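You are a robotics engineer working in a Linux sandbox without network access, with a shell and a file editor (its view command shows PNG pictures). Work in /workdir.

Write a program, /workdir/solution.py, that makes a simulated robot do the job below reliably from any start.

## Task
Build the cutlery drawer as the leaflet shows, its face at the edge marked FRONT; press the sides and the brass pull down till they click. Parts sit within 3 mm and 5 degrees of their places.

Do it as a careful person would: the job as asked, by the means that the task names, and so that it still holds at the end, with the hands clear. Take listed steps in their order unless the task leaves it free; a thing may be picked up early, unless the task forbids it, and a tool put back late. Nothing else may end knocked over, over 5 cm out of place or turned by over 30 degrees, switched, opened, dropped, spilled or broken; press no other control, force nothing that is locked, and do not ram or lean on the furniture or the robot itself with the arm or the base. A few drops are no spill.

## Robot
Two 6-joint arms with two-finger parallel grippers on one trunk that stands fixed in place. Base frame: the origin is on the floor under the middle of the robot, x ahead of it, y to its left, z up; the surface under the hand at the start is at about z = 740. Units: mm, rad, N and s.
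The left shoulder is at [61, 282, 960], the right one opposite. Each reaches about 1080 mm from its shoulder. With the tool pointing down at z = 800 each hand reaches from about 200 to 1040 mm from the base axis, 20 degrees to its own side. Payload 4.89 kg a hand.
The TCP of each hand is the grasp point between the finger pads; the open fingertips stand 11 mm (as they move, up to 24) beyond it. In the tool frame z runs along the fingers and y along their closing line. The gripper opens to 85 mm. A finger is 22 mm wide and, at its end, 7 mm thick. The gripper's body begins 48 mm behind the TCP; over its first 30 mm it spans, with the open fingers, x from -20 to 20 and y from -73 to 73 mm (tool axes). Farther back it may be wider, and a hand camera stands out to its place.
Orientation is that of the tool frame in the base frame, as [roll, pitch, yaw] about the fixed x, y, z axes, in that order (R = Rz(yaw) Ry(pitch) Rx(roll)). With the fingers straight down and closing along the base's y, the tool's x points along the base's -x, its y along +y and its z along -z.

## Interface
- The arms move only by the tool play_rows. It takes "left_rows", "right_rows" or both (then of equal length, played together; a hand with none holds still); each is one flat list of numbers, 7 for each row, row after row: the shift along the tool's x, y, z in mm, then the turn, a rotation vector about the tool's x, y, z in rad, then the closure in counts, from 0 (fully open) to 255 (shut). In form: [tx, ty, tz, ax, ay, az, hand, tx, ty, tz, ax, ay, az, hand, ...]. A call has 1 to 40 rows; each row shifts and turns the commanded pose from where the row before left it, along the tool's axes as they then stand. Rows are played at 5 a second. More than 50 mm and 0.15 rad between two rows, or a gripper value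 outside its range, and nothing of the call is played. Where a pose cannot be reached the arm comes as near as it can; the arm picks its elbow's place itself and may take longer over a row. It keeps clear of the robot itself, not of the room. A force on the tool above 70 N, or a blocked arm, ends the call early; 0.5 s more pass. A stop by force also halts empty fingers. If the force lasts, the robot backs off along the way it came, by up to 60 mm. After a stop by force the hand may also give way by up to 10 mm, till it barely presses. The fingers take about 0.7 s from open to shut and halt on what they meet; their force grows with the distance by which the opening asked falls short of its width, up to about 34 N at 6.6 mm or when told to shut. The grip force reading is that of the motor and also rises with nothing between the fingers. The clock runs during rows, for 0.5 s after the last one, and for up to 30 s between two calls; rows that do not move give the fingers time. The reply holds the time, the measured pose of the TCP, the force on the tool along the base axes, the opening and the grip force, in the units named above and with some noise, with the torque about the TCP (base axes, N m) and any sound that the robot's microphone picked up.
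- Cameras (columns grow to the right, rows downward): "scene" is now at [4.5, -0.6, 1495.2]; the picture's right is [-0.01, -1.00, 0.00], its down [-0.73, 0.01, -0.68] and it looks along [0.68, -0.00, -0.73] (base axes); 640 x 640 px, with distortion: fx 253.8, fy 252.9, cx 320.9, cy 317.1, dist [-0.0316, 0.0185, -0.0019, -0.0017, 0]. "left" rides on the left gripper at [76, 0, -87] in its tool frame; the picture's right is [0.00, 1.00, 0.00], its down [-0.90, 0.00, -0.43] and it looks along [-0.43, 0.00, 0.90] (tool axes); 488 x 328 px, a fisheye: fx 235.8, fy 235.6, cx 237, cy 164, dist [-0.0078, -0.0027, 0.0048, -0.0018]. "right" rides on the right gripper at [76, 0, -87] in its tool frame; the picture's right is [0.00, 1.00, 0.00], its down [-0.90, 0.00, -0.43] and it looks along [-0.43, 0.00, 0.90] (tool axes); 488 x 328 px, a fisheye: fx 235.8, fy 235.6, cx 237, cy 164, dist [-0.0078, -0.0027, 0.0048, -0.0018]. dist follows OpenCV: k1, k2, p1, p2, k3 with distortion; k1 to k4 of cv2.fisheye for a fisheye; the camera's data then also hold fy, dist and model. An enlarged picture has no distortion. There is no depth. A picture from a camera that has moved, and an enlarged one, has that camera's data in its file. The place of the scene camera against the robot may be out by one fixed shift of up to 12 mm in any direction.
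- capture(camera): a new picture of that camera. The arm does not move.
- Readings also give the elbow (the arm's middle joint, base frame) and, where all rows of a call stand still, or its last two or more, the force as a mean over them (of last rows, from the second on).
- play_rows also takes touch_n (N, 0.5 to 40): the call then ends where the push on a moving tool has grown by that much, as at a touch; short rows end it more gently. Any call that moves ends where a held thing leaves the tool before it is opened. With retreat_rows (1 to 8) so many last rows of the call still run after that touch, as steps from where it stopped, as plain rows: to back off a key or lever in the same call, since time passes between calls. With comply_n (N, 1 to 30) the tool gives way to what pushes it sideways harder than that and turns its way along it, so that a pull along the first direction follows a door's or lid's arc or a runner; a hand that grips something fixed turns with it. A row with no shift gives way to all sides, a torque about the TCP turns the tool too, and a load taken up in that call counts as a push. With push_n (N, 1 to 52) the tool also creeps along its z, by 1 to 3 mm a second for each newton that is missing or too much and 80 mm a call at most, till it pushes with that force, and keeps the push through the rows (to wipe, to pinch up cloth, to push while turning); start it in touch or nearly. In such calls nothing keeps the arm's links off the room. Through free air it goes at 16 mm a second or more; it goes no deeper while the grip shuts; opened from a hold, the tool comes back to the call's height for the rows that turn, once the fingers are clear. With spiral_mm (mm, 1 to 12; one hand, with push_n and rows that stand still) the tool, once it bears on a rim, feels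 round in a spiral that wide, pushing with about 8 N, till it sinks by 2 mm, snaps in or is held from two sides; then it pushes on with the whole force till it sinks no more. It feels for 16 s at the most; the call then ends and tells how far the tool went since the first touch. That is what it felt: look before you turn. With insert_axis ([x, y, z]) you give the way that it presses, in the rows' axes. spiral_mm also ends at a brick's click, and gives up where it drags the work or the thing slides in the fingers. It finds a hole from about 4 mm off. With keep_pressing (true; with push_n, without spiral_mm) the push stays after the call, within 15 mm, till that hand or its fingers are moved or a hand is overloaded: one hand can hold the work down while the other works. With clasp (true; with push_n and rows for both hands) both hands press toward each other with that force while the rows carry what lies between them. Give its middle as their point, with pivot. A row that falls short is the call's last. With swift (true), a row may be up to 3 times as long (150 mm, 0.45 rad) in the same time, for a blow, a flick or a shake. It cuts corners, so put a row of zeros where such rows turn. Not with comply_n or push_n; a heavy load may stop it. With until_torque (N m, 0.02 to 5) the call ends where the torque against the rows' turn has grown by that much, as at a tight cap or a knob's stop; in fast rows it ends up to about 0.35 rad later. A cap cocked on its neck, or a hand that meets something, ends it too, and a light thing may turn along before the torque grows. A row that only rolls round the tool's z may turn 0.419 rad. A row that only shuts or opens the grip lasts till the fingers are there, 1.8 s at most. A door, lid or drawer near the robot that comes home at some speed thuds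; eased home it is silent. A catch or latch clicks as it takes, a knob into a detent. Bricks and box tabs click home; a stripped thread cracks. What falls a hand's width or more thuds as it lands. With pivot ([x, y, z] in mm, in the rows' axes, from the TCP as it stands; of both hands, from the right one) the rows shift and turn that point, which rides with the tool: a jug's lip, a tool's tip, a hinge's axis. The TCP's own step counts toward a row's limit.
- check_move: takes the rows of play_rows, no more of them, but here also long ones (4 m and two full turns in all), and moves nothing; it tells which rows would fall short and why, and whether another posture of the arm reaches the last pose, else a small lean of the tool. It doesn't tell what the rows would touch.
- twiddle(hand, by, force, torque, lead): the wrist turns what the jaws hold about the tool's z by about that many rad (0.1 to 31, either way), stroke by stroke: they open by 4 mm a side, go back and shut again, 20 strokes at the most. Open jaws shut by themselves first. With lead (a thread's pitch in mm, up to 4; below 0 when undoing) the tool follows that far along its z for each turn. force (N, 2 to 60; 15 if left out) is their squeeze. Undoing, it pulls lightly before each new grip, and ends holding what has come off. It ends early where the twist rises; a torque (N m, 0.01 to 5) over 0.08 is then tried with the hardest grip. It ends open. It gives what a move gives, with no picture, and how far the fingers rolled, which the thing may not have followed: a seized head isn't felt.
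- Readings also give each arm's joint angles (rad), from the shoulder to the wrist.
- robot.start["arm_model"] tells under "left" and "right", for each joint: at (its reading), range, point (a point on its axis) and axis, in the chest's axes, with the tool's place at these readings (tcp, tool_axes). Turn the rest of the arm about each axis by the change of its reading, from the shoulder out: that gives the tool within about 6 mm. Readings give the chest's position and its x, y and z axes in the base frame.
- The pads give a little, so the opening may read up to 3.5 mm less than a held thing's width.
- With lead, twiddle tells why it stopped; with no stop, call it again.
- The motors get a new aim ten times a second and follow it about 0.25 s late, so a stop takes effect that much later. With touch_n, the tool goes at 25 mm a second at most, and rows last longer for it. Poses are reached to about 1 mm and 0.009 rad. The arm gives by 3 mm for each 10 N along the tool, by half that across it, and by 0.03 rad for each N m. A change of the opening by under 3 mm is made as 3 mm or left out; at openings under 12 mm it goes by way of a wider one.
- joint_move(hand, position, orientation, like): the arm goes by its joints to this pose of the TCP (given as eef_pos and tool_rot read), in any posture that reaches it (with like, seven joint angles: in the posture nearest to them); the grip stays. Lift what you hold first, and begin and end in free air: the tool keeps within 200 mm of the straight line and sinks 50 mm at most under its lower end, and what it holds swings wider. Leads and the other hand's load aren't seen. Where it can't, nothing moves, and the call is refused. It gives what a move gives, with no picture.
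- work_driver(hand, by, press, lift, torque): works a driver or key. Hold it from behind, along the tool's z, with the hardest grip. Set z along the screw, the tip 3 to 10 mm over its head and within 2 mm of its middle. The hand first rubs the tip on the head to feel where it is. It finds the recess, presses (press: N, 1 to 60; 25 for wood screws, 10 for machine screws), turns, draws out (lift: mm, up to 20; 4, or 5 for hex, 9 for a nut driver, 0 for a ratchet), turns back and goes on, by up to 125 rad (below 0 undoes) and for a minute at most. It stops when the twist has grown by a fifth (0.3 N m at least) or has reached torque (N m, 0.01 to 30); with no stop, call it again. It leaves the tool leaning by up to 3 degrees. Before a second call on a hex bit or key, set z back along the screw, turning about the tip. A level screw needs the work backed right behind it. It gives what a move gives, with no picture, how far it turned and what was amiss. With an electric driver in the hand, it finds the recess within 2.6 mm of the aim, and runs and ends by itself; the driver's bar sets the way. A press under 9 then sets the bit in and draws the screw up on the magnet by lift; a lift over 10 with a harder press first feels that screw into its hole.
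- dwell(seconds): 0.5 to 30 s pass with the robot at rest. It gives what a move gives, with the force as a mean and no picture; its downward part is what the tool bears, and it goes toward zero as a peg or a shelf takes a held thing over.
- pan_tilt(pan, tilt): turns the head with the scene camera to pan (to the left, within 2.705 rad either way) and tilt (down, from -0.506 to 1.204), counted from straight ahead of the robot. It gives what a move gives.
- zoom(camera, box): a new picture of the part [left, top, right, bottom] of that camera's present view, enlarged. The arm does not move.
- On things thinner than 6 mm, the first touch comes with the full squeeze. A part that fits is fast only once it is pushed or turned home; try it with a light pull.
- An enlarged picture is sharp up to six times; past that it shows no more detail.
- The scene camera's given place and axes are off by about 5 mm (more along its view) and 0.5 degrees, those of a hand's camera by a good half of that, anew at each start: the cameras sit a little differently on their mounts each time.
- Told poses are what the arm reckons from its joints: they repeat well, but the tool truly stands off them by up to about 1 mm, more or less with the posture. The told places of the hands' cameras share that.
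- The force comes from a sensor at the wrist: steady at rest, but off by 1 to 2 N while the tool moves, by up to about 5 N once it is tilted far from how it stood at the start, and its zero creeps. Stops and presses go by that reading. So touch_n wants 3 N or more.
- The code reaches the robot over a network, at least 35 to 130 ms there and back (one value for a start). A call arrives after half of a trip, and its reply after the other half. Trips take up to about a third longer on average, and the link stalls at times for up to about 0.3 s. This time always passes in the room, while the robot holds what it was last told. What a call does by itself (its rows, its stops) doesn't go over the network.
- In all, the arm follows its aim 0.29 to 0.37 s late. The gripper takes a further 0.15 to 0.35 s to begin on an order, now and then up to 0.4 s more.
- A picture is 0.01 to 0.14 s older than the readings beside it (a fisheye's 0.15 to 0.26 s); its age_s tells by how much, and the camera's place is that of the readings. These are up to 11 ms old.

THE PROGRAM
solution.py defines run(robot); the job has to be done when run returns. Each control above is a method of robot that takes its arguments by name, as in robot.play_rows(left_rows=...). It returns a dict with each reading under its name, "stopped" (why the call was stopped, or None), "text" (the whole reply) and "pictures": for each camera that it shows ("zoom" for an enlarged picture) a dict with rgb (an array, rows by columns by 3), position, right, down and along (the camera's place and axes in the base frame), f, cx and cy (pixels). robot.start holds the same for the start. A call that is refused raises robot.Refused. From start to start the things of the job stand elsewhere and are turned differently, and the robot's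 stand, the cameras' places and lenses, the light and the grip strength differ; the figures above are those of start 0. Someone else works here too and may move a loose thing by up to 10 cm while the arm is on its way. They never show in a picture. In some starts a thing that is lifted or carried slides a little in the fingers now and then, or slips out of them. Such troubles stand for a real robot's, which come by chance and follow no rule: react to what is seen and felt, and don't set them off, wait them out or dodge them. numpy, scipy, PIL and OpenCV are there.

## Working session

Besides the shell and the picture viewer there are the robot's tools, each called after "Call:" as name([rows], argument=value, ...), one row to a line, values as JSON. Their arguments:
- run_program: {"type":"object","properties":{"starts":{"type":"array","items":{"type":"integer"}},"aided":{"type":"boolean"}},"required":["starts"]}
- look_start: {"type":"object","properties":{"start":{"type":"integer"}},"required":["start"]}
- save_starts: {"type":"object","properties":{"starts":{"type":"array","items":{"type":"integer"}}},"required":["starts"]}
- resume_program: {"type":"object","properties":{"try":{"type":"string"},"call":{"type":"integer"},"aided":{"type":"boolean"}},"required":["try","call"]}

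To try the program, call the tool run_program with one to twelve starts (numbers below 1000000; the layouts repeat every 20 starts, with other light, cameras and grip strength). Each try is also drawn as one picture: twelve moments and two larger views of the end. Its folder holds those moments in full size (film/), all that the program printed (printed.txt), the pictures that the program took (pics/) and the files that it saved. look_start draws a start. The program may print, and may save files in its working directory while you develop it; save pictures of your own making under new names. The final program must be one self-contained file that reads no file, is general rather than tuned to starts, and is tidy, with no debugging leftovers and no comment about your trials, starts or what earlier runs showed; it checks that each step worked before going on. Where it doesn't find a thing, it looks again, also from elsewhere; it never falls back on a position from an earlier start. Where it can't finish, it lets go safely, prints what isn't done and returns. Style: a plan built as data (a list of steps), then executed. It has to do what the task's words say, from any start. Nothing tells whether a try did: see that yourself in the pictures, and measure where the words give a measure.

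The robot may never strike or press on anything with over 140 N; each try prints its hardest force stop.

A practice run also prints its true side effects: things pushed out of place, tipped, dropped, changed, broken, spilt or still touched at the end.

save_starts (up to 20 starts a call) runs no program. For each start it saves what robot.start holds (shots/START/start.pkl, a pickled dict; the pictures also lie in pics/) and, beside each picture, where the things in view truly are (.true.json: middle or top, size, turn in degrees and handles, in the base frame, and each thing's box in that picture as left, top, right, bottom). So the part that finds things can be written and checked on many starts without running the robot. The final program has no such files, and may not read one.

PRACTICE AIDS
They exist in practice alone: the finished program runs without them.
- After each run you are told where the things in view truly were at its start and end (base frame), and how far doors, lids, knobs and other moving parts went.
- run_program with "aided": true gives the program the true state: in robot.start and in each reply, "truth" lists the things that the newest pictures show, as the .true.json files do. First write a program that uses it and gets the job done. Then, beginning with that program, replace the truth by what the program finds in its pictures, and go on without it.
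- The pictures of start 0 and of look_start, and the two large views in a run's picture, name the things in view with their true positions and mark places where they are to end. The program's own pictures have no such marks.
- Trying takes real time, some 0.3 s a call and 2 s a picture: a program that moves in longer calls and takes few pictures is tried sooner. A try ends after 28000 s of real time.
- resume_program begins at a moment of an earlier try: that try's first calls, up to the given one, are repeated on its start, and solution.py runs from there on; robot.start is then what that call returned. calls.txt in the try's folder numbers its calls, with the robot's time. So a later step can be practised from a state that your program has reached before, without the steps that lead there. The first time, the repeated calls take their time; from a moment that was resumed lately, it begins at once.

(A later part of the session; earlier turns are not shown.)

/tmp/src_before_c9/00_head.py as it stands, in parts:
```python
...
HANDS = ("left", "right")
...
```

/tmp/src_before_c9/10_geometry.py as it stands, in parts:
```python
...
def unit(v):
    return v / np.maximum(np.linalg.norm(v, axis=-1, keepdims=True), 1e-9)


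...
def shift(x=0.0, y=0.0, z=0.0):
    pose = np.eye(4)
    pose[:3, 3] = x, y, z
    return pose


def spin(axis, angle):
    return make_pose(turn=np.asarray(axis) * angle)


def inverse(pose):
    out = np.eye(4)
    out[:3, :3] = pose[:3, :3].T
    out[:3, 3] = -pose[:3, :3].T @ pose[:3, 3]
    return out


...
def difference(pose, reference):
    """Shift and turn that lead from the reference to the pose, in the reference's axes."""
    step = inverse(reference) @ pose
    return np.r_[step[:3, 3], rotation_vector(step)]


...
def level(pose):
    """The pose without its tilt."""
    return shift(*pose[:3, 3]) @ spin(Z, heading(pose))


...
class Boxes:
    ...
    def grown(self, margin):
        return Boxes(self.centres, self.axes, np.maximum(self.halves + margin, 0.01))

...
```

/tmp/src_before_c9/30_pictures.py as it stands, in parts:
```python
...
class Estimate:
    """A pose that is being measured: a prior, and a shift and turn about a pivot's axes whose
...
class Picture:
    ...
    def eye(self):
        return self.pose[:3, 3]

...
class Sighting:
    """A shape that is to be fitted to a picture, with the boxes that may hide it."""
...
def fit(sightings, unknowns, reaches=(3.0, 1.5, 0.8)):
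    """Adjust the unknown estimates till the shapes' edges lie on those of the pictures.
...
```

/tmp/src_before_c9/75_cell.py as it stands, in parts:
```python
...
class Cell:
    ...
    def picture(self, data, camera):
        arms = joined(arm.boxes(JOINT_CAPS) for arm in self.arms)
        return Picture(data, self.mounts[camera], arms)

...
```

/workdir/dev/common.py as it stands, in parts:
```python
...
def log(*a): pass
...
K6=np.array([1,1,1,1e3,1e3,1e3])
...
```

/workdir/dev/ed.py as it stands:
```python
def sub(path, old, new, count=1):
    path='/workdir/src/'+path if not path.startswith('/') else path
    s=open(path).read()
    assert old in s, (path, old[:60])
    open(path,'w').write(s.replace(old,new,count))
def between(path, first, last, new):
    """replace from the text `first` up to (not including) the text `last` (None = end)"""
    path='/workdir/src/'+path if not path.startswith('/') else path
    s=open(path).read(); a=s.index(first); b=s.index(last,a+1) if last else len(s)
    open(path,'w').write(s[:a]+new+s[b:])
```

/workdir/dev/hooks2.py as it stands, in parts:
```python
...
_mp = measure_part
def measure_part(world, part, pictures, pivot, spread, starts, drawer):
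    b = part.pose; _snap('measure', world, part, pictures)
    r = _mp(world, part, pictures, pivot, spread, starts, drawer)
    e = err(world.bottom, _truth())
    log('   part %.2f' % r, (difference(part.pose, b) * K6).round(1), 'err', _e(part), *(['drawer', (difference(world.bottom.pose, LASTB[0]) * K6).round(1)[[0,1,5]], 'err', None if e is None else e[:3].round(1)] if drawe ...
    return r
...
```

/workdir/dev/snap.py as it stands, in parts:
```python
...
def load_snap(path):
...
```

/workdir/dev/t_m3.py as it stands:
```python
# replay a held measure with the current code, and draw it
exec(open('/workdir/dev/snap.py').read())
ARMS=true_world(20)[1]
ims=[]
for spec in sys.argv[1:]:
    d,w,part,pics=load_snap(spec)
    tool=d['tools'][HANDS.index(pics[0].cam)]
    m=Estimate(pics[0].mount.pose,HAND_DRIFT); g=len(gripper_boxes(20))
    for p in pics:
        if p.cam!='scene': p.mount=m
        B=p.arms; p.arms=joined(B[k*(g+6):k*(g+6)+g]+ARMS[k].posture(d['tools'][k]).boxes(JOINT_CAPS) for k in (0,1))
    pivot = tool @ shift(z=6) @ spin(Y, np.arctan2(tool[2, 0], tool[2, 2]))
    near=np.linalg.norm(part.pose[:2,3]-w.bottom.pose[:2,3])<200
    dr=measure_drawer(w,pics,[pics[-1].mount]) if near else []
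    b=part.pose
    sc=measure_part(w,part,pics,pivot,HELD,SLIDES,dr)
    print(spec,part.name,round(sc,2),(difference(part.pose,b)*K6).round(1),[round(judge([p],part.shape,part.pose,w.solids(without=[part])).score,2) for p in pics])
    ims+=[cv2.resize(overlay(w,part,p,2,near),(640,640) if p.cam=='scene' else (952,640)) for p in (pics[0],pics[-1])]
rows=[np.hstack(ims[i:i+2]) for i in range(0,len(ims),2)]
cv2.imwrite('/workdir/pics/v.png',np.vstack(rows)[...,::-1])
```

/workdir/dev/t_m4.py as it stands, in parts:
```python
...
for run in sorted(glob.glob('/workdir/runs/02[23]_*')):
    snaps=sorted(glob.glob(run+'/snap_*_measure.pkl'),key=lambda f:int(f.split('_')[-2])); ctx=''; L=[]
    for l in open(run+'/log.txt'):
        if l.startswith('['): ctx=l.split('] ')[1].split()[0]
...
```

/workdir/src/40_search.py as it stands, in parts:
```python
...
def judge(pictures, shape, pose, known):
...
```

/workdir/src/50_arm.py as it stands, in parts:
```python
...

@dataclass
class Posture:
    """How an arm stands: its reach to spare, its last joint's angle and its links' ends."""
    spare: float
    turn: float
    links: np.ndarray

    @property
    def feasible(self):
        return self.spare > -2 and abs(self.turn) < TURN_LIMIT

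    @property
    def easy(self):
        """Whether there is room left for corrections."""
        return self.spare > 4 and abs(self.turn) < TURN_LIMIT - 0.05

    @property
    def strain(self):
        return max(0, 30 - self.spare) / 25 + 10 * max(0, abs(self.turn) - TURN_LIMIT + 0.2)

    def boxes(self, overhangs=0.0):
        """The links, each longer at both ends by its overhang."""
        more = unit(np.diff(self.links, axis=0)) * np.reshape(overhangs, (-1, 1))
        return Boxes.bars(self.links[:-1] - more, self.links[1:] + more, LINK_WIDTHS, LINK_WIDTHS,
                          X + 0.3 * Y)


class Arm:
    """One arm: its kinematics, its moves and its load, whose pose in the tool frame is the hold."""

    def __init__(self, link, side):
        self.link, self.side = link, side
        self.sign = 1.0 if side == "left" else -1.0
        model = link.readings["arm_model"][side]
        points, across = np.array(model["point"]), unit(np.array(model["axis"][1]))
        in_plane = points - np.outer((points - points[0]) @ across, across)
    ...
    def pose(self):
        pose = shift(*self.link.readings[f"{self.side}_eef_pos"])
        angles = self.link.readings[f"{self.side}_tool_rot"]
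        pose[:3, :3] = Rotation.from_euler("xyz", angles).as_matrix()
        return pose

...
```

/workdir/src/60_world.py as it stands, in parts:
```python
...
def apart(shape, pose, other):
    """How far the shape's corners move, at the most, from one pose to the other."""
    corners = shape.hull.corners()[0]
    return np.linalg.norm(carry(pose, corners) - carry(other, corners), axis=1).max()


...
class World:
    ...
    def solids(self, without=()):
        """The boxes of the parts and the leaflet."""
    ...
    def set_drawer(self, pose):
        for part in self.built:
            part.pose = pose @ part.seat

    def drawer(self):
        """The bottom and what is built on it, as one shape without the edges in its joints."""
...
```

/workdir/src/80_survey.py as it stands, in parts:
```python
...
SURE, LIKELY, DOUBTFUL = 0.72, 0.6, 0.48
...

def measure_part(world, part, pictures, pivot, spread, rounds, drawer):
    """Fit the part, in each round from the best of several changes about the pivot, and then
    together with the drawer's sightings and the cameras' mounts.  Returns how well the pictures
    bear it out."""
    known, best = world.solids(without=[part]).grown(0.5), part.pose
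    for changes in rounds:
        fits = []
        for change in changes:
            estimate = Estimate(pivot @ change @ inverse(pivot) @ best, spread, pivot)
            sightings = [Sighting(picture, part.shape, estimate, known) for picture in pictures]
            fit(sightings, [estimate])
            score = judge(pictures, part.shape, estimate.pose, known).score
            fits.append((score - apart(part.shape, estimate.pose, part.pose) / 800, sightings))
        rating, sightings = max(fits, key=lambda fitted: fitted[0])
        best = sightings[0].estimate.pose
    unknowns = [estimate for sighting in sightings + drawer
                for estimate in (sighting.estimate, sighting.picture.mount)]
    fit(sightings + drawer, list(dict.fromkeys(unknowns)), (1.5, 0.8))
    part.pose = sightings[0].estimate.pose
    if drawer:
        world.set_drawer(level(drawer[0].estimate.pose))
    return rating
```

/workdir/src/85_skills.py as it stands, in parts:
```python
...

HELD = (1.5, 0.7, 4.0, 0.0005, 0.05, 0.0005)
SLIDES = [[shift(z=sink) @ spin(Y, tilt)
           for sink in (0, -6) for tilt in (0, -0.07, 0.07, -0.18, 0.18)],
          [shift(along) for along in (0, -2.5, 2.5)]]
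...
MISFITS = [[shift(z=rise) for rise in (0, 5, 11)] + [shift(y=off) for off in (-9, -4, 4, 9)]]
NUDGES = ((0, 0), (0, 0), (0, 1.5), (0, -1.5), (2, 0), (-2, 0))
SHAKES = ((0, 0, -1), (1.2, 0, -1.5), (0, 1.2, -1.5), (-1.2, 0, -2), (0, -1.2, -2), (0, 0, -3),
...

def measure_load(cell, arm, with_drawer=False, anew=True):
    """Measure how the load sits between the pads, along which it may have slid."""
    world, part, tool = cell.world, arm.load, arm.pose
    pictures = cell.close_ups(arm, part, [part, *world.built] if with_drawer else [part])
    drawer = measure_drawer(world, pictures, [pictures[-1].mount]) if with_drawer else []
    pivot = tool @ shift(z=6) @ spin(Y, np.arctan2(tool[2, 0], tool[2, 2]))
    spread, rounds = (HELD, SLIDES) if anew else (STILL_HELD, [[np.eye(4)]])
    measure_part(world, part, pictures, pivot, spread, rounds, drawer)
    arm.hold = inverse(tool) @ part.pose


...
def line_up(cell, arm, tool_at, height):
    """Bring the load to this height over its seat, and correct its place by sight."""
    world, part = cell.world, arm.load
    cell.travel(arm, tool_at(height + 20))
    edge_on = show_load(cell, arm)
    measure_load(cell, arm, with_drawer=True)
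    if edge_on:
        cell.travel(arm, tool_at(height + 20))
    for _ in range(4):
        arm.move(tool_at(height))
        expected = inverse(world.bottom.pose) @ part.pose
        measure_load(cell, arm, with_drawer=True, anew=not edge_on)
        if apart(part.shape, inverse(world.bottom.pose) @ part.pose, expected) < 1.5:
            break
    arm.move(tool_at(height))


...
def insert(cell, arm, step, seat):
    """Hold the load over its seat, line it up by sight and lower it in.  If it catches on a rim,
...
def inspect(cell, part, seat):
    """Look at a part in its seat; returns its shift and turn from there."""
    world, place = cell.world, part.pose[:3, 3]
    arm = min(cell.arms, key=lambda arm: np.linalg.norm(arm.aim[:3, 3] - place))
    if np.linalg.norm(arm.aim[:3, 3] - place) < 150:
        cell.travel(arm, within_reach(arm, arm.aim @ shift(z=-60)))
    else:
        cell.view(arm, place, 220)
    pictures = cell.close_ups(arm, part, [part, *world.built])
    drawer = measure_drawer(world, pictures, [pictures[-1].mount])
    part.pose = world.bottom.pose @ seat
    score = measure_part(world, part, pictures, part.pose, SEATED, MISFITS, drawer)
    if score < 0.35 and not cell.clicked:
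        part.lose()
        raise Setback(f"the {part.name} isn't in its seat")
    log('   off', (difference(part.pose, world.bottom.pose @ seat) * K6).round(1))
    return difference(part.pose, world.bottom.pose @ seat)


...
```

```bash
cd /workdir && export OMP_NUM_THREADS=1 OPENBLAS_NUM_THREADS=1 && python3 - <<'E'
import sys,re; sys.path.insert(0,'dev')
from ed import *
between('80_survey.py','def measure_part(',None,'''def fit_part(part, pictures, known, pivot, spread, rounds):
    """Fit the part, in each round from the best of several changes about the pivot.  Returns how
    well the pictures bear it out, and its sightings."""
    best = part.pose
    for changes in rounds:
        fits = []
        for change in changes:
            estimate = Estimate(pivot @ change @ inverse(pivot) @ best, spread, pivot)
            sightings = [Sighting(picture, part.shape, estimate, known) for picture in pictures]
            fit(sightings, [estimate])
            score = judge(pictures, part.shape, estimate.pose, known).score
            fits.append((score - apart(part.shape, estimate.pose, part.pose) / 800, sightings))
        rating, sightings = max(fits, key=lambda fitted: fitted[0])
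        best = sightings[0].estimate.pose
    return rating, sightings


def measure_part(world, part, pictures, pivot, searches, drawer):
    """Fit the part by wider and wider searches, each of which counts only if it does clearly
    better, and then together with the drawer's sightings and the cameras' mounts.  Returns how
    well the pictures bear it out."""
    known = world.solids(without=[part]).grown(0.5)
    rating, sightings = fit_part(part, pictures, known, pivot, *searches[0])
    for wider in searches[1:]:
        if rating < SURE:
            fitted = fit_part(part, pictures, known, pivot, *wider)
            rating, sightings = fitted if fitted[0] > rating + 0.08 else (rating, sightings)
    unknowns = [estimate for sighting in sightings + drawer
                for estimate in (sighting.estimate, sighting.picture.mount)]
    fit(sightings + drawer, list(dict.fromkeys(unknowns)), (1.5, 0.8))
    part.pose = sightings[0].estimate.pose
    if drawer:
        world.set_drawer(level(drawer[0].estimate.pose))
    return rating


''')
between('85_skills.py','HELD = (1.5','NUDGES =','''def slides(sinks, tilts):
    """A search for a load that may have slid down and turned between the pads."""
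    return (1.5, 0.7, 4.0, 0.0005, 0.05, 0.0005), [
        [shift(z=-sink) @ spin(Y, tilt) for sink in sinks for tilt in tilts],
        [shift(along) for along in (0, -2.5, 2.5)]]


STILL_HELD = (0.4, 0.05, 0.6, 0.0005, 0.002, 0.0005), [[np.eye(4)]]
SLID = slides((0, 6), (0, -0.07, 0.07, -0.18, 0.18))
SLID_FAR = slides((-6, 0, 6, 12, 18), (0, -0.1, 0.1, -0.26, 0.26))
SEATED = (1.5, 1.5, 4.0, 0.03, 0.03, 0.01), [
    [shift(z=rise) for rise in (0, 5, 11)] + [shift(y=off) for off in (-9, -4, 4, 9)]]
''')
sub('85_skills.py','def measure_load(cell, arm, with_drawer=False, anew=True):','def measure_load(cell, arm, with_drawer=False, edge_on=False):')
sub('85_skills.py','''    spread, rounds = (HELD, SLIDES) if anew else (STILL_HELD, [[np.eye(4)]])
    measure_part(world, part, pictures, pivot, spread, rounds, drawer)
''','''    searches = [STILL_HELD, SLID, SLID_FAR] if edge_on else [SLID, SLID_FAR]
    measure_part(world, part, pictures, pivot, searches, drawer)
''')
sub('85_skills.py','anew=not edge_on','edge_on=edge_on')
sub('85_skills.py','part.pose, SEATED, MISFITS, drawer','part.pose, [SEATED], drawer')
sub('/workdir/dev/hooks2.py','def measure_part(world, part, pictures, pivot, spread, starts, drawer):','def measure_part(world, part, pictures, pivot, searches, drawer):')
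sub('/workdir/dev/hooks2.py','_mp(world, part, pictures, pivot, spread, starts, drawer)','_mp(world, part, pictures, pivot, searches, drawer)')
sub('/workdir/dev/t_m3.py','HELD,SLIDES,dr','[SLID,SLID_FAR],dr')
E
cat > dev/t_m5.py <<'E'
# edge-on measures: what would the tiers change?
exec(open('/workdir/dev/snap.py').read())
n=0
for run in sorted(glob.glob('/workdir/runs/023_*'))[int(sys.argv[1])::2]:
    snaps=sorted(glob.glob(run+'/snap_*_measure.pkl'),key=lambda f:int(f.split('_')[-2])); ctx=''; L=[]
    for l in open(run+'/log.txt'):
        if l.startswith('['): ctx=l.split('] ')[1].split()[0]
        if l.startswith('   part '): L.append([ctx,float(l.split()[1]),None])
        if l.startswith('   short'): L[-1][2]=float(l.split()[1])
    for f,(ctx,r,short) in zip(snaps,L):
        if ctx!='insert' or short is None or r>0.72: continue
        d,w,part,pics=load_snap(f)
        tool=d['tools'][HANDS.index(pics[0].cam)]
        sight=unit(pics[-1].eye-part.pose[:3,3])
        if abs(tool[:3,1]@sight)>0.4 or part.name in('pull','till'): continue
        pivot = tool @ shift(z=6) @ spin(Y, np.arctan2(tool[2, 0], tool[2, 2]))
        known=w.solids(without=[part]).grown(0.5); n+=1
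        R=[fit_part(part,pics,known,pivot,*s) for s in (STILL_HELD,SLID,SLID_FAR)]
        b=R[0]
        for x in R[1:]:
            if b[0]<SURE and x[0]>b[0]+0.08: b=x
        e=(difference(b[1][0].estimate.pose,part.pose)*K6)[[0,1,2,4]].round(1)
        if (b is not R[0] and (np.abs(e[:3]).max()>1.5 or abs(e[3])>15)) or short>7: print(f[18:-12],part.name,'%.2f %.2f %.2f'%tuple(x[0] for x in R),e,'short',short,flush=True)
print(n)
E
(python3 dev/t_m5.py 0 > /tmp/a.txt &  python3 dev/t_m5.py 1 > /tmp/b.txt; wait); cat /tmp/a.txt /tmp/b.txt
```

```text
start120/snap_082 left side 0.64 0.88 0.88 [-1.7  0.5 -3.2 -1.8] short 12.3
start120/snap_343 long divider 0.68 0.77 0.77 [-0.6 -0.4 -1.1 20.4] short -0.4
start120/snap_414 short divider 0.37 0.48 0.49 [  -0.2   -0.6   -0.6 -104.9] short -0.5
start133/snap_059 left side 0.50 0.56 0.57 [ 0.2  0.  -0.3  0.8] short 8.7
start133/snap_072 left side 0.51 0.58 0.59 [ 0.2 -0.  -0.2  0.6] short 8.3
start133/snap_085 left side 0.50 0.59 0.60 [   5.6   -0.3    4.3 -117.2] short 1.2
start133/snap_371 short divider 0.53 0.53 0.53 [ 0.1  0.   0.3 -0. ] short 40.7
start133/snap_429 short divider 0.35 0.53 0.54 [  1.2  -0.1 -10.8  -9.6] short 11.1
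start136/snap_086 left side 0.36 0.88 0.88 [-1.8  0.9  0.1  7.4] short 1.4
start142/snap_135 inner front 0.33 0.72 0.72 [ -2.4   0.9 -12.3  52.9] short 44.8
start142/snap_150 inner front 0.60 0.79 0.79 [-1.9 -0.3 -3.4 51.1] short 4.4
start142/snap_180 back 0.70 0.81 0.81 [-1.3  0.3 -2.5  1.9] short 65.2
start142/snap_251 cross divider 0.64 0.75 0.75 [-0.2  0.4 -0.3 -1. ] short 36.3
start142/snap_265 cross divider 0.38 0.73 0.73 [ 0.   0.8 -2.2 54.7] short 1.0
start154/snap_320 long divider 0.55 0.73 0.72 [ 1.9  0.5 -0.9 -1.5] short -0.2
28
start131/snap_124 right side 0.65 0.83 0.83 [ 2.5  0.4 -0.4 -4.5] short 1.8
start131/snap_336 long divider 0.42 0.68 0.68 [ -0.4   0.7   3.4 -67.9] short 44.1
start135/snap_223 long divider 0.44 0.75 0.75 [ -3.5  -0.3 -13.8 197.6] short 64.8
start135/snap_268 long divider 0.49 0.73 0.73 [-1.3  0.4 -3.1  0.9] short 1.6
start135/snap_298 long divider 0.58 0.79 0.79 [-1.7  0.5 -2.6 -3.5] short -0.9
start135/snap_367 short divider 0.62 0.65 0.65 [-0.   0.   0.1  0. ] short 40.9
start141/snap_080 left side 0.67 0.80 0.80 [  1.5  -0.5   1.6 -11.1] short 1.7
start141/snap_283 long divider 0.59 0.78 0.77 [ 0.3  0.5 -0.6 28. ] short 0.4
start141/snap_314 long divider 0.62 0.76 0.76 [ 0.8 -0.  -3.5 -7. ] short 3.2
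start141/snap_347 short divider 0.31 0.51 0.51 [   0.4   -0.7   -1.  -111.7] short -0.4
start144/snap_145 right side 0.71 0.81 0.81 [-2.4 -0.3  1.2  7.4] short 1.8
start144/snap_293 long divider 0.63 0.76 0.75 [-1.3 -0.4 -1.4 29.8] short 0.3
start144/snap_358 short divider 0.45 0.58 0.57 [   0.6    0.6   -2.4 -112. ] short -0.3
start150/snap_078 left side 0.54 0.77 0.77 [  4.8   0.1   3.3 -15.9] short 1.6
start150/snap_256 long divider 0.52 0.79 0.79 [-1.5  0.7 -0.3 20.8] short -0.6
start159/snap_233 cross divider 0.52 0.74 0.74 [-0.3 -0.6 -0.6 -9.1] short 64.5
34
```

```bash
cd /workdir && export OMP_NUM_THREADS=1 OPENBLAS_NUM_THREADS=1 && python3 - <<'E'
import sys,re; sys.path.insert(0,'dev')
from ed import *
between('80_survey.py','def fit_part(','    unknowns = [','''@dataclass
class Refit:
    """A way to fit a part anew: how far the fit may stray, the changes to start it from, round
    by round, and the rating that makes a wider one needless."""
    spread: tuple
    rounds: list
    enough: float = SURE

    def apply(self, part, pictures, known, pivot):
        """How well the pictures bear out the best fit, and its sightings."""
        best = part.pose
        for changes in self.rounds:
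            fits = []
            for change in changes:
                estimate = Estimate(pivot @ change @ inverse(pivot) @ best, self.spread, pivot)
                sightings = [Sighting(picture, part.shape, estimate, known) for picture in pictures]
                fit(sightings, [estimate])
                score = judge(pictures, part.shape, estimate.pose, known).score
                fits.append((score - apart(part.shape, estimate.pose, part.pose) / 800, sightings))
            rating, sightings = max(fits, key=lambda fitted: fitted[0])
            best = sightings[0].estimate.pose
        return rating, sightings


def measure_part(world, part, pictures, pivot, refits, drawer):
    """Fit the part about the pivot, more and more widely while it fits badly, and then together
    with the drawer's sightings and the cameras' mounts.  Returns how well it fits."""
    known, rating, sightings = world.solids(without=[part]).grown(0.5), -np.inf, []
    for refit in refits:
        fitted = refit.apply(part, pictures, known, pivot)
        if fitted[0] > rating + 0.08:
            rating, sightings = fitted
        if rating > refit.enough:
            break
''')
between('85_skills.py','def slides(','NUDGES =','''def slid(sinks, tilts):
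    """The fit of a load that may have sunk and turned between the pads."""
    return Refit((1.5, 0.7, 4.0, 0.0005, 0.05, 0.0005),
                 [[shift(z=-sink) @ spin(Y, tilt) for sink in sinks for tilt in tilts],
                  [shift(along) for along in (0, -2.5, 2.5)]])


STILL_HELD = Refit((0.4, 0.05, 0.6, 0.0005, 0.002, 0.0005), [[shift()]], DOUBTFUL)
SLID = slid((0, 6), (0, -0.07, 0.07, -0.18, 0.18))
SLID_FAR = slid((-6, 0, 6, 12, 18), (0, -0.1, 0.1, -0.26, 0.26))
SEATED = Refit((1.5, 1.5, 4.0, 0.03, 0.03, 0.01),
               [[shift(z=rise) for rise in (0, 5, 11)] + [shift(y=off) for off in (-9, -4, 4, 9)]])
''')
sub('85_skills.py','    searches = [STILL','    refits = [STILL')
sub('85_skills.py','pivot, searches, drawer)','pivot, refits, drawer)')
E
python3 dev/t_m3.py 023_start142:130; bash dev/build.sh dev/hooks.py dev/hooks2.py
```

```text
023_start142:130 inner front 0.82 [  1.2   1.4 -16.8   0.1   2.5  -0.5] [np.float64(0.74), np.float64(0.86)]
```

Call:
run_program(starts=[160,161,162,163,165,167,168,172,174,177,178,179])

```text
start 160: the program ran to its end; ended at 756 s after 492 calls; force stops 0; side effects: none; picture: runs/026_start160/film.png
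truly, at the start (base frame, mm): drawer bottom middle [842.0, 29.0, 746.0], turned -90.0 degrees; inner front middle [725.0, -295.0, 784.0], turned -90.0 degrees; drawer back middle [770.0, -295.0, 784.0], turned -90.0 degrees; cross divider middle [620.0, -49.0, 762.0], turned 67.0 degrees; long divider middle [815.0, 310.0, 772.0], turned 0.0 degrees; long divider middle [815.0, 348.0, 772.0], turned 0.0 degrees; long divider middle [815.0, 386.0, 772.0], turned 0.0 degrees; short divider middle [769.0, 424.0, 772.0], turned 0.0 degrees; short divider middle [861.0, 424.0, 772.0], turned 0.0 degrees; drawer face middle [832.0, -295.0, 797.0], turned -90.0 degrees; top till middle [1065.0, -342.0, 751.0], turned -63.0 degrees; left drawer side middle [815.0, 269.0, 779.0], turned -90.0 degrees; right drawer side middle [815.0, 225.0, 779.0], turned -90.0 degrees; edge pull middle [960.0, 338.0, 748.0], turned 96.0 degrees
truly, at the end (base frame, mm): drawer bottom middle [705.0, 32.0, 746.0], turned -89.0 degrees; inner front middle [581.0, 31.0, 786.0], turned -89.0 degrees; drawer back middle [828.0, 34.0, 786.0], turned -89.0 degrees; cross divider middle [763.0, 33.0, 774.0], turned -89.0 degrees; long divider middle [672.0, 90.0, 774.0], turned 1.0 degrees; long divider middle [672.0, -26.0, 774.0], turned 1.0 degrees; long divider middle [672.0, 32.0, 774.0], turned 1.0 degrees; short divider middle [795.0, 73.0, 774.0], turned 1.0 degrees; short divider middle [796.0, -5.0, 774.0], turned 1.0 degrees; drawer face middle [571.0, 31.0, 790.0], turned -89.0 degrees; top till middle [791.0, 33.0, 808.0], turned -89.0 degrees; left drawer side middle [703.0, 155.0, 782.0], turned -89.0 degrees; right drawer side middle [706.0, -91.0, 782.0], turned -89.0 degrees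; edge pull middle [551.0, 31.0, 830.0], turned -89.0 degrees

start 161: the program ran to its end; ended at 888 s after 552 calls; force stops 0; side effects: none; picture: runs/026_start161/film.png
truly, at the start (base frame, mm): drawer bottom middle [852.0, 54.0, 746.0], turned 90.0 degrees; inner front middle [775.0, -245.0, 784.0], turned -90.0 degrees; drawer back middle [820.0, -245.0, 784.0], turned -90.0 degrees; cross divider middle [660.0, -167.0, 762.0], turned -74.0 degrees; long divider middle [865.0, 360.0, 772.0], turned 0.0 degrees; long divider middle [865.0, 398.0, 772.0], turned 0.0 degrees; long divider middle [865.0, 436.0, 772.0], turned 0.0 degrees; short divider middle [819.0, 474.0, 772.0], turned 0.0 degrees; short divider middle [911.0, 474.0, 772.0], turned 0.0 degrees; drawer face middle [882.0, -245.0, 797.0], turned -90.0 degrees; top till middle [1107.0, -232.0, 751.0], turned 157.0 degrees; left drawer side middle [865.0, 319.0, 779.0], turned -90.0 degrees; right drawer side middle [865.0, 275.0, 779.0], turned -90.0 degrees; edge pull middle [1070.0, 344.0, 748.0], turned -2.0 degrees
truly, at the end (base frame, mm): drawer bottom middle [738.0, 55.0, 746.0], turned 90.0 degrees; inner front middle [861.0, 55.0, 786.0], turned 90.0 degrees; drawer back middle [614.0, 54.0, 786.0], turned 90.0 degrees; cross divider middle [680.0, 55.0, 774.0], turned 90.0 degrees; long divider middle [771.0, -3.0, 774.0], turned 0.0 degrees; long divider middle [771.0, 55.0, 774.0], turned 0.0 degrees; long divider middle [770.0, 113.0, 774.0], turned 0.0 degrees; short divider middle [647.0, 16.0, 774.0], turned 1.0 degrees; short divider middle [647.0, 94.0, 774.0], turned 0.0 degrees; drawer face middle [871.0, 55.0, 790.0], turned 90.0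 degrees; top till middle [649.0, 54.0, 808.0], turned -90.0 degrees; left drawer side middle [738.0, -68.0, 782.0], turned 90.0 degrees; right drawer side middle [737.0, 178.0, 782.0], turned 90.0 degrees; edge pull middle [892.0, 55.0, 830.0], turned 90.0 degrees

start 162: the program ran to its end; ended at 728 s after 457 calls; force stops 0; side effects: none; picture: runs/026_start162/film.png
truly, at the start (base frame, mm): drawer bottom middle [630.0, -107.0, 746.0], turned -8.0 degrees; inner front middle [675.0, -445.0, 784.0], turned -90.0 degrees; drawer back middle [720.0, -445.0, 784.0], turned -90.0 degrees; cross divider middle [545.0, -435.0, 762.0], turned 107.0 degrees; long divider middle [765.0, 160.0, 772.0], turned 0.0 degrees; long divider middle [765.0, 198.0, 772.0], turned 0.0 degrees; long divider middle [765.0, 236.0, 772.0], turned 0.0 degrees; short divider middle [719.0, 274.0, 772.0], turned 0.0 degrees; short divider middle [811.0, 274.0, 772.0], turned 0.0 degrees; drawer face middle [782.0, -445.0, 797.0], turned -90.0 degrees; top till middle [1009.0, -401.0, 751.0], turned -19.0 degrees; left drawer side middle [765.0, 119.0, 779.0], turned -90.0 degrees; right drawer side middle [765.0, 75.0, 779.0], turned -90.0 degrees; edge pull middle [863.0, -85.0, 748.0], turned -108.0 degrees
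truly, at the end (base frame, mm): drawer bottom middle [629.0, -106.0, 746.0], turned -8.0 degrees; inner front middle [611.0, -228.0, 786.0], turned -8.0 degrees; drawer back middle [647.0, 15.0, 786.0], turned -8.0 degrees; cross divider middle [637.0, -49.0, 774.0], turned -9.0 degrees; long divider middle [567.0, -130.0, 774.0], turned -98.0 degrees; long divider middle [624.0, -138.0, 774.0], turned -98.0 degrees; long divider middle [681.0, -147.0, 774.0], turned -98.0 degrees; short divider middle [604.0, -11.0, 774.0], turned -98.0 degrees; short divider middle [681.0, -23.0, 774.0], turned -98.0 degrees; drawer face middle [610.0, -239.0, 790.0], turned -8.0 degrees; top till middle [643.0, -21.0, 808.0], turned -8.0 degrees; left drawer side middle [508.0, -88.0, 782.0], turned -8.0 degrees; right drawer side middle [751.0, -124.0, 782.0], turned -8.0 degrees; edge pull middle [606.0, -260.0, 829.0], turned -8.0 degrees

start 163: the program ran to its end; ended at 826 s after 527 calls; force stops 0; side effects: none; picture: runs/026_start163/film.png
truly, at the start (base frame, mm): drawer bottom middle [888.0, -49.0, 746.0], turned 178.0 degrees; inner front middle [775.0, -395.0, 784.0], turned -90.0 degrees; drawer back middle [820.0, -395.0, 784.0], turned -90.0 degrees; cross divider middle [667.0, -134.0, 762.0], turned -117.0 degrees; long divider middle [865.0, 210.0, 772.0], turned 0.0 degrees; long divider middle [865.0, 248.0, 772.0], turned 0.0 degrees; long divider middle [865.0, 286.0, 772.0], turned 0.0 degrees; short divider middle [819.0, 324.0, 772.0], turned 0.0 degrees; short divider middle [911.0, 324.0, 772.0], turned 0.0 degrees; drawer face middle [882.0, -395.0, 797.0], turned -90.0 degrees; top till middle [1106.0, -342.0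, 751.0], turned 36.0 degrees; left drawer side middle [865.0, 169.0, 779.0], turned -90.0 degrees; right drawer side middle [865.0, 125.0, 779.0], turned -90.0 degrees; edge pull middle [861.0, 440.0, 748.0], turned -165.0 degrees
truly, at the end (base frame, mm): drawer bottom middle [738.0, -47.0, 746.0], turned -180.0 degrees; inner front middle [738.0, 76.0, 786.0], turned -180.0 degrees; drawer back middle [739.0, -170.0, 786.0], turned -180.0 degrees; cross divider middle [738.0, -105.0, 774.0], turned -180.0 degrees; long divider middle [796.0, -14.0, 774.0], turned -90.0 degrees; long divider middle [738.0, -14.0, 774.0], turned -90.0 degrees; long divider middle [680.0, -15.0, 774.0], turned -90.0 degrees; short divider middle [778.0, -138.0, 774.0], turned -90.0 degrees; short divider middle [699.0, -138.0, 774.0], turned -90.0 degrees; drawer face middle [739.0, 87.0, 790.0], turned -180.0 degrees; top till middle [739.0, -134.0, 808.0], turned 0.0 degrees; left drawer side middle [861.0, -47.0, 782.0], turned -180.0 degrees; right drawer side middle [615.0, -47.0, 782.0], turned -180.0 degrees; edge pull middle [739.0, 108.0, 829.0], turned -180.0 degrees

start 165: the program ran to its end; ended at 927 s after 546 calls; force stops 0; side effects: none; picture: runs/026_start165/film.png
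truly, at the start (base frame, mm): drawer bottom middle [804.0, -21.0, 746.0], turned -87.0 degrees; inner front middle [675.0, -345.0, 784.0], turned -90.0 degrees; drawer back middle [720.0, -345.0, 784.0], turned -90.0 degrees; cross divider middle [535.0, -127.0, 762.0], turned 87.0 degrees; long divider middle [765.0, 260.0, 772.0], turned 0.0 degrees; long divider middle [765.0, 298.0, 772.0], turned 0.0 degrees; long divider middle [765.0, 336.0, 772.0], turned 0.0 degrees; short divider middle [719.0, 374.0, 772.0], turned 0.0 degrees; short divider middle [811.0, 374.0, 772.0], turned 0.0 degrees; drawer face middle [782.0, -345.0, 797.0], turned -90.0 degrees; top till middle [935.0, -387.0, 751.0], turned 158.0 degrees; left drawer side middle [765.0, 219.0, 779.0], turned -90.0 degrees; right drawer side middle [765.0, 175.0, 779.0], turned -90.0 degrees; edge pull middle [956.0, 201.0, 748.0], turned 111.0 degrees
truly, at the end (base frame, mm): drawer bottom middle [696.0, -46.0, 746.0], turned -93.0 degrees; inner front middle [573.0, -39.0, 786.0], turned -93.0 degrees; drawer back middle [819.0, -53.0, 786.0], turned -93.0 degrees; cross divider middle [754.0, -50.0, 774.0], turned -93.0 degrees; long divider middle [666.0, 13.0, 774.0], turned -3.0 degrees; long divider middle [664.0, -45.0, 774.0], turned -3.0 degrees; long divider middle [661.0, -102.0, 774.0], turned -3.0 degrees; short divider middle [789.0, -13.0, 774.0], turned -3.0 degrees; short divider middle [784.0, -90.0, 774.0], turned -3.0 degrees; drawer face middle [563.0, -37.0, 790.0], turned -93.0 degrees; top till middle [783.0, -51.0, 808.0], turned -93.0 degrees; left drawer side middle [703.0, 77.0, 782.0], turned -93.0 degrees; right drawer side middle [689.0, -169.0, 782.0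], turned -93.0 degrees; edge pull middle [542.0, -36.0, 830.0], turned -93.0 degrees

start 167: the program ran to its end; ended at 790 s after 491 calls; force stops 0; side effects: none; picture: runs/026_start167/film.png
truly, at the start (base frame, mm): drawer bottom middle [609.0, 91.0, 746.0], turned -90.0 degrees; inner front middle [625.0, -245.0, 784.0], turned -90.0 degrees; drawer back middle [670.0, -245.0, 784.0], turned -90.0 degrees; cross divider middle [599.0, -78.0, 762.0], turned -169.0 degrees; long divider middle [715.0, 360.0, 772.0], turned 0.0 degrees; long divider middle [715.0, 398.0, 772.0], turned 0.0 degrees; long divider middle [715.0, 436.0, 772.0], turned 0.0 degrees; short divider middle [669.0, 474.0, 772.0], turned 0.0 degrees; short divider middle [761.0, 474.0, 772.0], turned 0.0 degrees; drawer face middle [732.0, -245.0, 797.0], turned -90.0 degrees; top till middle [832.0, -288.0, 751.0], turned 90.0 degrees; left drawer side middle [715.0, 319.0, 779.0], turned -90.0 degrees; right drawer side middle [715.0, 275.0, 779.0], turned -90.0 degrees; edge pull middle [838.0, 11.0, 748.0], turned 152.0 degrees
truly, at the end (base frame, mm): drawer bottom middle [612.0, 74.0, 746.0], turned -90.0 degrees; inner front middle [488.0, 74.0, 786.0], turned -90.0 degrees; drawer back middle [735.0, 75.0, 786.0], turned -90.0 degrees; cross divider middle [669.0, 74.0, 774.0], turned -90.0 degrees; long divider middle [579.0, 132.0, 774.0], turned 0.0 degrees; long divider middle [579.0, 74.0, 774.0], turned 0.0 degrees; long divider middle [579.0, 17.0, 774.0], turned 0.0 degrees; short divider middle [701.0, 114.0, 774.0], turned 1.0 degrees; short divider middle [703.0, 36.0, 774.0], turned 0.0 degrees; drawer face middle [478.0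, 74.0, 790.0], turned -90.0 degrees; top till middle [700.0, 75.0, 808.0], turned 90.0 degrees; left drawer side middle [611.0, 197.0, 782.0], turned -90.0 degrees; right drawer side middle [612.0, -49.0, 782.0], turned -90.0 degrees; edge pull middle [458.0, 74.0, 830.0], turned -90.0 degrees

start 168: the program ran to its end; ended at 1011 s after 617 calls; force stops 0; side effects: none; picture: runs/026_start168/film.png
truly, at the start (base frame, mm): drawer bottom middle [694.0, -77.0, 746.0], turned 99.0 degrees; inner front middle [725.0, -395.0, 784.0], turned -90.0 degrees; drawer back middle [770.0, -395.0, 784.0], turned -90.0 degrees; cross divider middle [726.0, -234.0, 762.0], turned -179.0 degrees; long divider middle [815.0, 210.0, 772.0], turned 0.0 degrees; long divider middle [815.0, 248.0, 772.0], turned 0.0 degrees; long divider middle [815.0, 286.0, 772.0], turned 0.0 degrees; short divider middle [769.0, 324.0, 772.0], turned 0.0 degrees; short divider middle [861.0, 324.0, 772.0], turned 0.0 degrees; drawer face middle [898.0, -395.0, 787.0], turned 87.0 degrees; top till middle [1068.0, -407.0, 751.0], turned 96.0 degrees; left drawer side middle [815.0, 169.0, 779.0], turned -90.0 degrees; right drawer side middle [815.0, 125.0, 779.0], turned -90.0 degrees; edge pull middle [920.0, -75.0, 748.0], turned -153.0 degrees
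truly, at the end (base frame, mm): drawer bottom middle [695.0, -78.0, 746.0], turned 98.0 degrees; inner front middle [817.0, -60.0, 786.0], turned 98.0 degrees; drawer back middle [574.0, -96.0, 786.0], turned 98.0 degrees; cross divider middle [638.0, -87.0, 774.0], turned 98.0 degrees; long divider middle [737.0, -131.0, 774.0], turned 8.0 degrees; long divider middle [720.0, -16.0, 774.0], turned 8.0 degrees; long divider middle [728.0, -74.0, 774.0], turned 8.0 degrees; short divider middle [612.0, -130.0, 774.0], turned 9.0 degrees; short divider middle [601.0, -53.0, 774.0], turned 8.0 degrees; drawer face middle [828.0, -59.0, 790.0], turned 98.0 degrees; top till middle [608.0, -91.0, 808.0], turned 98.0 degrees; left drawer side middle [713.0, -200.0, 782.0], turned 98.0 degrees; right drawer side middle [678.0, 43.0, 782.0], turned 98.0 degrees; edge pull middle [849.0, -56.0, 829.0], turned 98.0 degrees

start 172: the program ran to its end; ended at 794 s after 488 calls; force stops 0; side effects: none; picture: runs/026_start172/film.png
truly, at the start (base frame, mm): drawer bottom middle [629.0, -112.0, 746.0], turned 178.0 degrees; inner front middle [625.0, -445.0, 784.0], turned -90.0 degrees; drawer back middle [670.0, -445.0, 784.0], turned -90.0 degrees; cross divider middle [519.0, -386.0, 762.0], turned 58.0 degrees; long divider middle [715.0, 160.0, 772.0], turned 0.0 degrees; long divider middle [715.0, 198.0, 772.0], turned 0.0 degrees; long divider middle [715.0, 236.0, 772.0], turned 0.0 degrees; short divider middle [669.0, 274.0, 772.0], turned 0.0 degrees; short divider middle [761.0, 274.0, 772.0], turned 0.0 degrees; drawer face middle [732.0, -445.0, 797.0], turned -90.0 degrees; top till middle [883.0, -400.0, 751.0], turned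 91.0 degrees; left drawer side middle [715.0, 119.0, 779.0], turned -90.0 degrees; right drawer side middle [715.0, 75.0, 779.0], turned -90.0 degrees; edge pull middle [840.0, 349.0, 748.0], turned -9.0 degrees
truly, at the end (base frame, mm): drawer bottom middle [620.0, -126.0, 746.0], turned -180.0 degrees; inner front middle [619.0, -3.0, 786.0], turned -180.0 degrees; drawer back middle [621.0, -249.0, 786.0], turned -180.0 degrees; cross divider middle [620.0, -184.0, 774.0], turned -180.0 degrees; long divider middle [678.0, -93.0, 774.0], turned -89.0 degrees; long divider middle [620.0, -93.0, 774.0], turned -89.0 degrees; long divider middle [562.0, -94.0, 774.0], turned -90.0 degrees; short divider middle [659.0, -216.0, 774.0], turned -89.0 degrees; short divider middle [582.0, -216.0, 774.0], turned -89.0 degrees; drawer face middle [619.0, 7.0, 790.0], turned -180.0 degrees; top till middle [621.0, -214.0, 808.0], turned -179.0 degrees; left drawer side middle [743.0, -125.0, 782.0], turned -180.0 degrees; right drawer side middle [497.0, -127.0, 782.0], turned -180.0 degrees; edge pull middle [619.0, 28.0, 830.0], turned -180.0 degrees

start 174: the program ran to its end; ended at 828 s after 496 calls; force stops 0; side effects: none; picture: runs/026_start174/film.png
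truly, at the start (base frame, mm): drawer bottom middle [754.0, -78.0, 746.0], turned -95.0 degrees; inner front middle [725.0, -395.0, 784.0], turned -90.0 degrees; drawer back middle [770.0, -395.0, 784.0], turned -90.0 degrees; cross divider middle [611.0, -333.0, 746.0], turned 103.0 degrees; long divider middle [815.0, 210.0, 772.0], turned 0.0 degrees; long divider middle [815.0, 248.0, 772.0], turned 0.0 degrees; long divider middle [815.0, 286.0, 772.0], turned 0.0 degrees; short divider middle [769.0, 324.0, 772.0], turned 0.0 degrees; short divider middle [861.0, 324.0, 772.0], turned 0.0 degrees; drawer face middle [832.0, -395.0, 797.0], turned -90.0 degrees; top till middle [928.0, -401.0, 751.0], turned -81.0 degrees; left drawer side middle [815.0, 169.0, 779.0], turned -90.0 degrees; right drawer side middle [815.0, 125.0, 779.0], turned -90.0 degrees; edge pull middle [1039.0, 317.0, 748.0], turned -20.0 degrees
truly, at the end (base frame, mm): drawer bottom middle [711.0, -57.0, 746.0], turned -92.0 degrees; inner front middle [588.0, -53.0, 786.0], turned -92.0 degrees; drawer back middle [835.0, -61.0, 786.0], turned -92.0 degrees; cross divider middle [769.0, -59.0, 774.0], turned -92.0 degrees; long divider middle [680.0, 2.0, 774.0], turned -2.0 degrees; long divider middle [678.0, -114.0, 774.0], turned -2.0 degrees; long divider middle [679.0, -56.0, 774.0], turned -2.0 degrees; short divider middle [804.0, -21.0, 774.0], turned -1.0 degrees; short divider middle [801.0, -99.0, 774.0], turned -2.0 degrees; drawer face middle [578.0, -52.0, 790.0], turned -92.0 degrees; top till middle [800.0, -60.0, 808.0], turned -92.0 degrees; left drawer side middle [715.0, 66.0, 782.0], turned -92.0 degrees; right drawer side middle [707.0, -180.0, 782.0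], turned -92.0 degrees; edge pull middle [557.0, -51.0, 829.0], turned -92.0 degrees

start 177: the program ran to its end; ended at 845 s after 506 calls; force stops 0; side effects: none; picture: runs/026_start177/film.png
truly, at the start (base frame, mm): drawer bottom middle [806.0, 4.0, 746.0], turned 93.0 degrees; inner front middle [725.0, -345.0, 784.0], turned -90.0 degrees; drawer back middle [770.0, -345.0, 784.0], turned -90.0 degrees; cross divider middle [787.0, -172.0, 762.0], turned -179.0 degrees; long divider middle [815.0, 260.0, 772.0], turned 0.0 degrees; long divider middle [815.0, 298.0, 772.0], turned 0.0 degrees; long divider middle [815.0, 336.0, 772.0], turned 0.0 degrees; short divider middle [769.0, 374.0, 772.0], turned 0.0 degrees; short divider middle [861.0, 374.0, 772.0], turned 0.0 degrees; drawer face middle [832.0, -345.0, 797.0], turned -90.0 degrees; top till middle [1002.0, -367.0, 751.0], turned -158.0 degrees; left drawer side middle [815.0, 219.0, 779.0], turned -90.0 degrees; right drawer side middle [815.0, 175.0, 779.0], turned -90.0 degrees; edge pull middle [1100.0, 312.0, 748.0], turned -172.0 degrees
truly, at the end (base frame, mm): drawer bottom middle [710.0, -35.0, 746.0], turned 91.0 degrees; inner front middle [833.0, -34.0, 786.0], turned 91.0 degrees; drawer back middle [587.0, -36.0, 786.0], turned 91.0 degrees; cross divider middle [652.0, -35.0, 774.0], turned 91.0 degrees; long divider middle [743.0, -92.0, 774.0], turned 0.0 degrees; long divider middle [743.0, -34.0, 774.0], turned 0.0 degrees; long divider middle [742.0, 24.0, 774.0], turned 0.0 degrees; short divider middle [619.0, -75.0, 774.0], turned 0.0 degrees; short divider middle [618.0, 4.0, 774.0], turned 1.0 degrees; drawer face middle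 [844.0, -34.0, 790.0], turned 91.0 degrees; top till middle [623.0, -35.0, 808.0], turned -90.0 degrees; left drawer side middle [711.0, -158.0, 782.0], turned 91.0 degrees; right drawer side middle [709.0, 88.0, 782.0], turned 90.0 degrees; edge pull middle [865.0, -34.0, 829.0], turned 91.0 degrees

start 178: the program did not end by itself; ended at 87 s after 38 calls; force stops 0; side effects: none; picture: runs/026_start178/film.png
truly, at the start (base frame, mm): drawer bottom middle [673.0, 20.0, 746.0], turned -3.0 degrees; inner front middle [625.0, -295.0, 784.0], turned -90.0 degrees; drawer back middle [670.0, -295.0, 784.0], turned -90.0 degrees; cross divider middle [477.0, -164.0, 762.0], turned -101.0 degrees; long divider middle [715.0, 310.0, 772.0], turned 0.0 degrees; long divider middle [715.0, 348.0, 772.0], turned 0.0 degrees; long divider middle [715.0, 386.0, 772.0], turned 0.0 degrees; short divider middle [669.0, 424.0, 772.0], turned 0.0 degrees; short divider middle [761.0, 424.0, 772.0], turned 0.0 degrees; drawer face middle [732.0, -295.0, 797.0], turned -90.0 degrees; top till middle [956.0, -303.0, 751.0], turned 133.0 degrees; left drawer side middle [715.0, 269.0, 779.0], turned -90.0 degrees; right drawer side middle [715.0, 225.0, 779.0], turned -90.0 degrees; edge pull middle [877.0, 378.0, 748.0], turned -34.0 degrees
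truly, at the end (base frame, mm): drawer bottom middle [673.0, 20.0, 746.0], turned -3.0 degrees; inner front middle [625.0, -295.0, 784.0], turned -90.0 degrees; drawer back middle [670.0, -295.0, 784.0], turned -90.0 degrees; cross divider middle [477.0, -164.0, 762.0], turned -101.0 degrees; long divider middle [715.0, 310.0, 772.0], turned 0.0 degrees; long divider middle [715.0, 348.0, 772.0], turned 0.0 degrees; long divider middle [715.0, 386.0, 772.0], turned 0.0 degrees; short divider middle [669.0, 424.0, 772.0], turned 0.0 degrees; short divider middle [761.0, 424.0, 772.0], turned 0.0 degrees; drawer face middle [732.0, -295.0, 797.0], turned -90.0 degrees; top till middle [956.0, -303.0, 751.0], turned 133.0 degrees; left drawer side middle [715.0, 269.0, 779.0], turned -90.0 degrees; right drawer side middle [715.0, 225.0, 779.0], turned -90.0 degrees; edge pull middle [877.0, 378.0, 748.0], turned -34.0 degrees; leaflet middle [1028.0, 30.0, 873.0], turned -92.0 degrees

start 179: the program ran to its end; ended at 757 s after 476 calls; force stops 0; side effects: none; picture: runs/026_start179/film.png
truly, at the start (base frame, mm): drawer bottom middle [733.0, 29.0, 746.0], turned -175.0 degrees; inner front middle [625.0, -295.0, 784.0], turned -90.0 degrees; drawer back middle [670.0, -295.0, 784.0], turned -90.0 degrees; cross divider middle [518.0, -118.0, 762.0], turned -121.0 degrees; long divider middle [715.0, 310.0, 772.0], turned 0.0 degrees; long divider middle [715.0, 348.0, 772.0], turned 0.0 degrees; long divider middle [715.0, 386.0, 772.0], turned 0.0 degrees; short divider middle [669.0, 424.0, 772.0], turned 0.0 degrees; short divider middle [761.0, 424.0, 772.0], turned 0.0 degrees; drawer face middle [732.0, -295.0, 797.0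], turned -90.0 degrees; top till middle [926.0, -271.0, 751.0], turned 26.0 degrees; left drawer side middle [715.0, 269.0, 779.0], turned -90.0 degrees; right drawer side middle [715.0, 225.0, 779.0], turned -90.0 degrees; edge pull middle [958.0, 444.0, 748.0], turned 11.0 degrees
truly, at the end (base frame, mm): drawer bottom middle [680.0, 8.0, 746.0], turned -177.0 degrees; inner front middle [675.0, 132.0, 786.0], turned -177.0 degrees; drawer back middle [687.0, -115.0, 786.0], turned -177.0 degrees; cross divider middle [684.0, -49.0, 774.0], turned -177.0 degrees; long divider middle [737.0, 44.0, 774.0], turned -87.0 degrees; long divider middle [621.0, 39.0, 774.0], turned -87.0 degrees; long divider middle [679.0, 41.0, 774.0], turned -87.0 degrees; short divider middle [724.0, -79.0, 774.0], turned -88.0 degrees; short divider middle [646.0, -84.0, 774.0], turned -87.0 degrees; drawer face middle [674.0, 142.0, 790.0], turned -177.0 degrees; top till middle [686.0, -79.0, 808.0], turned 3.0 degrees; left drawer side middle [803.0, 14.0, 782.0], turned -177.0 degrees; right drawer side middle [558.0, 2.0, 782.0], turned -177.0 degrees; edge pull middle [673.0, 163.0, 829.0], turned -177.0 degrees
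```

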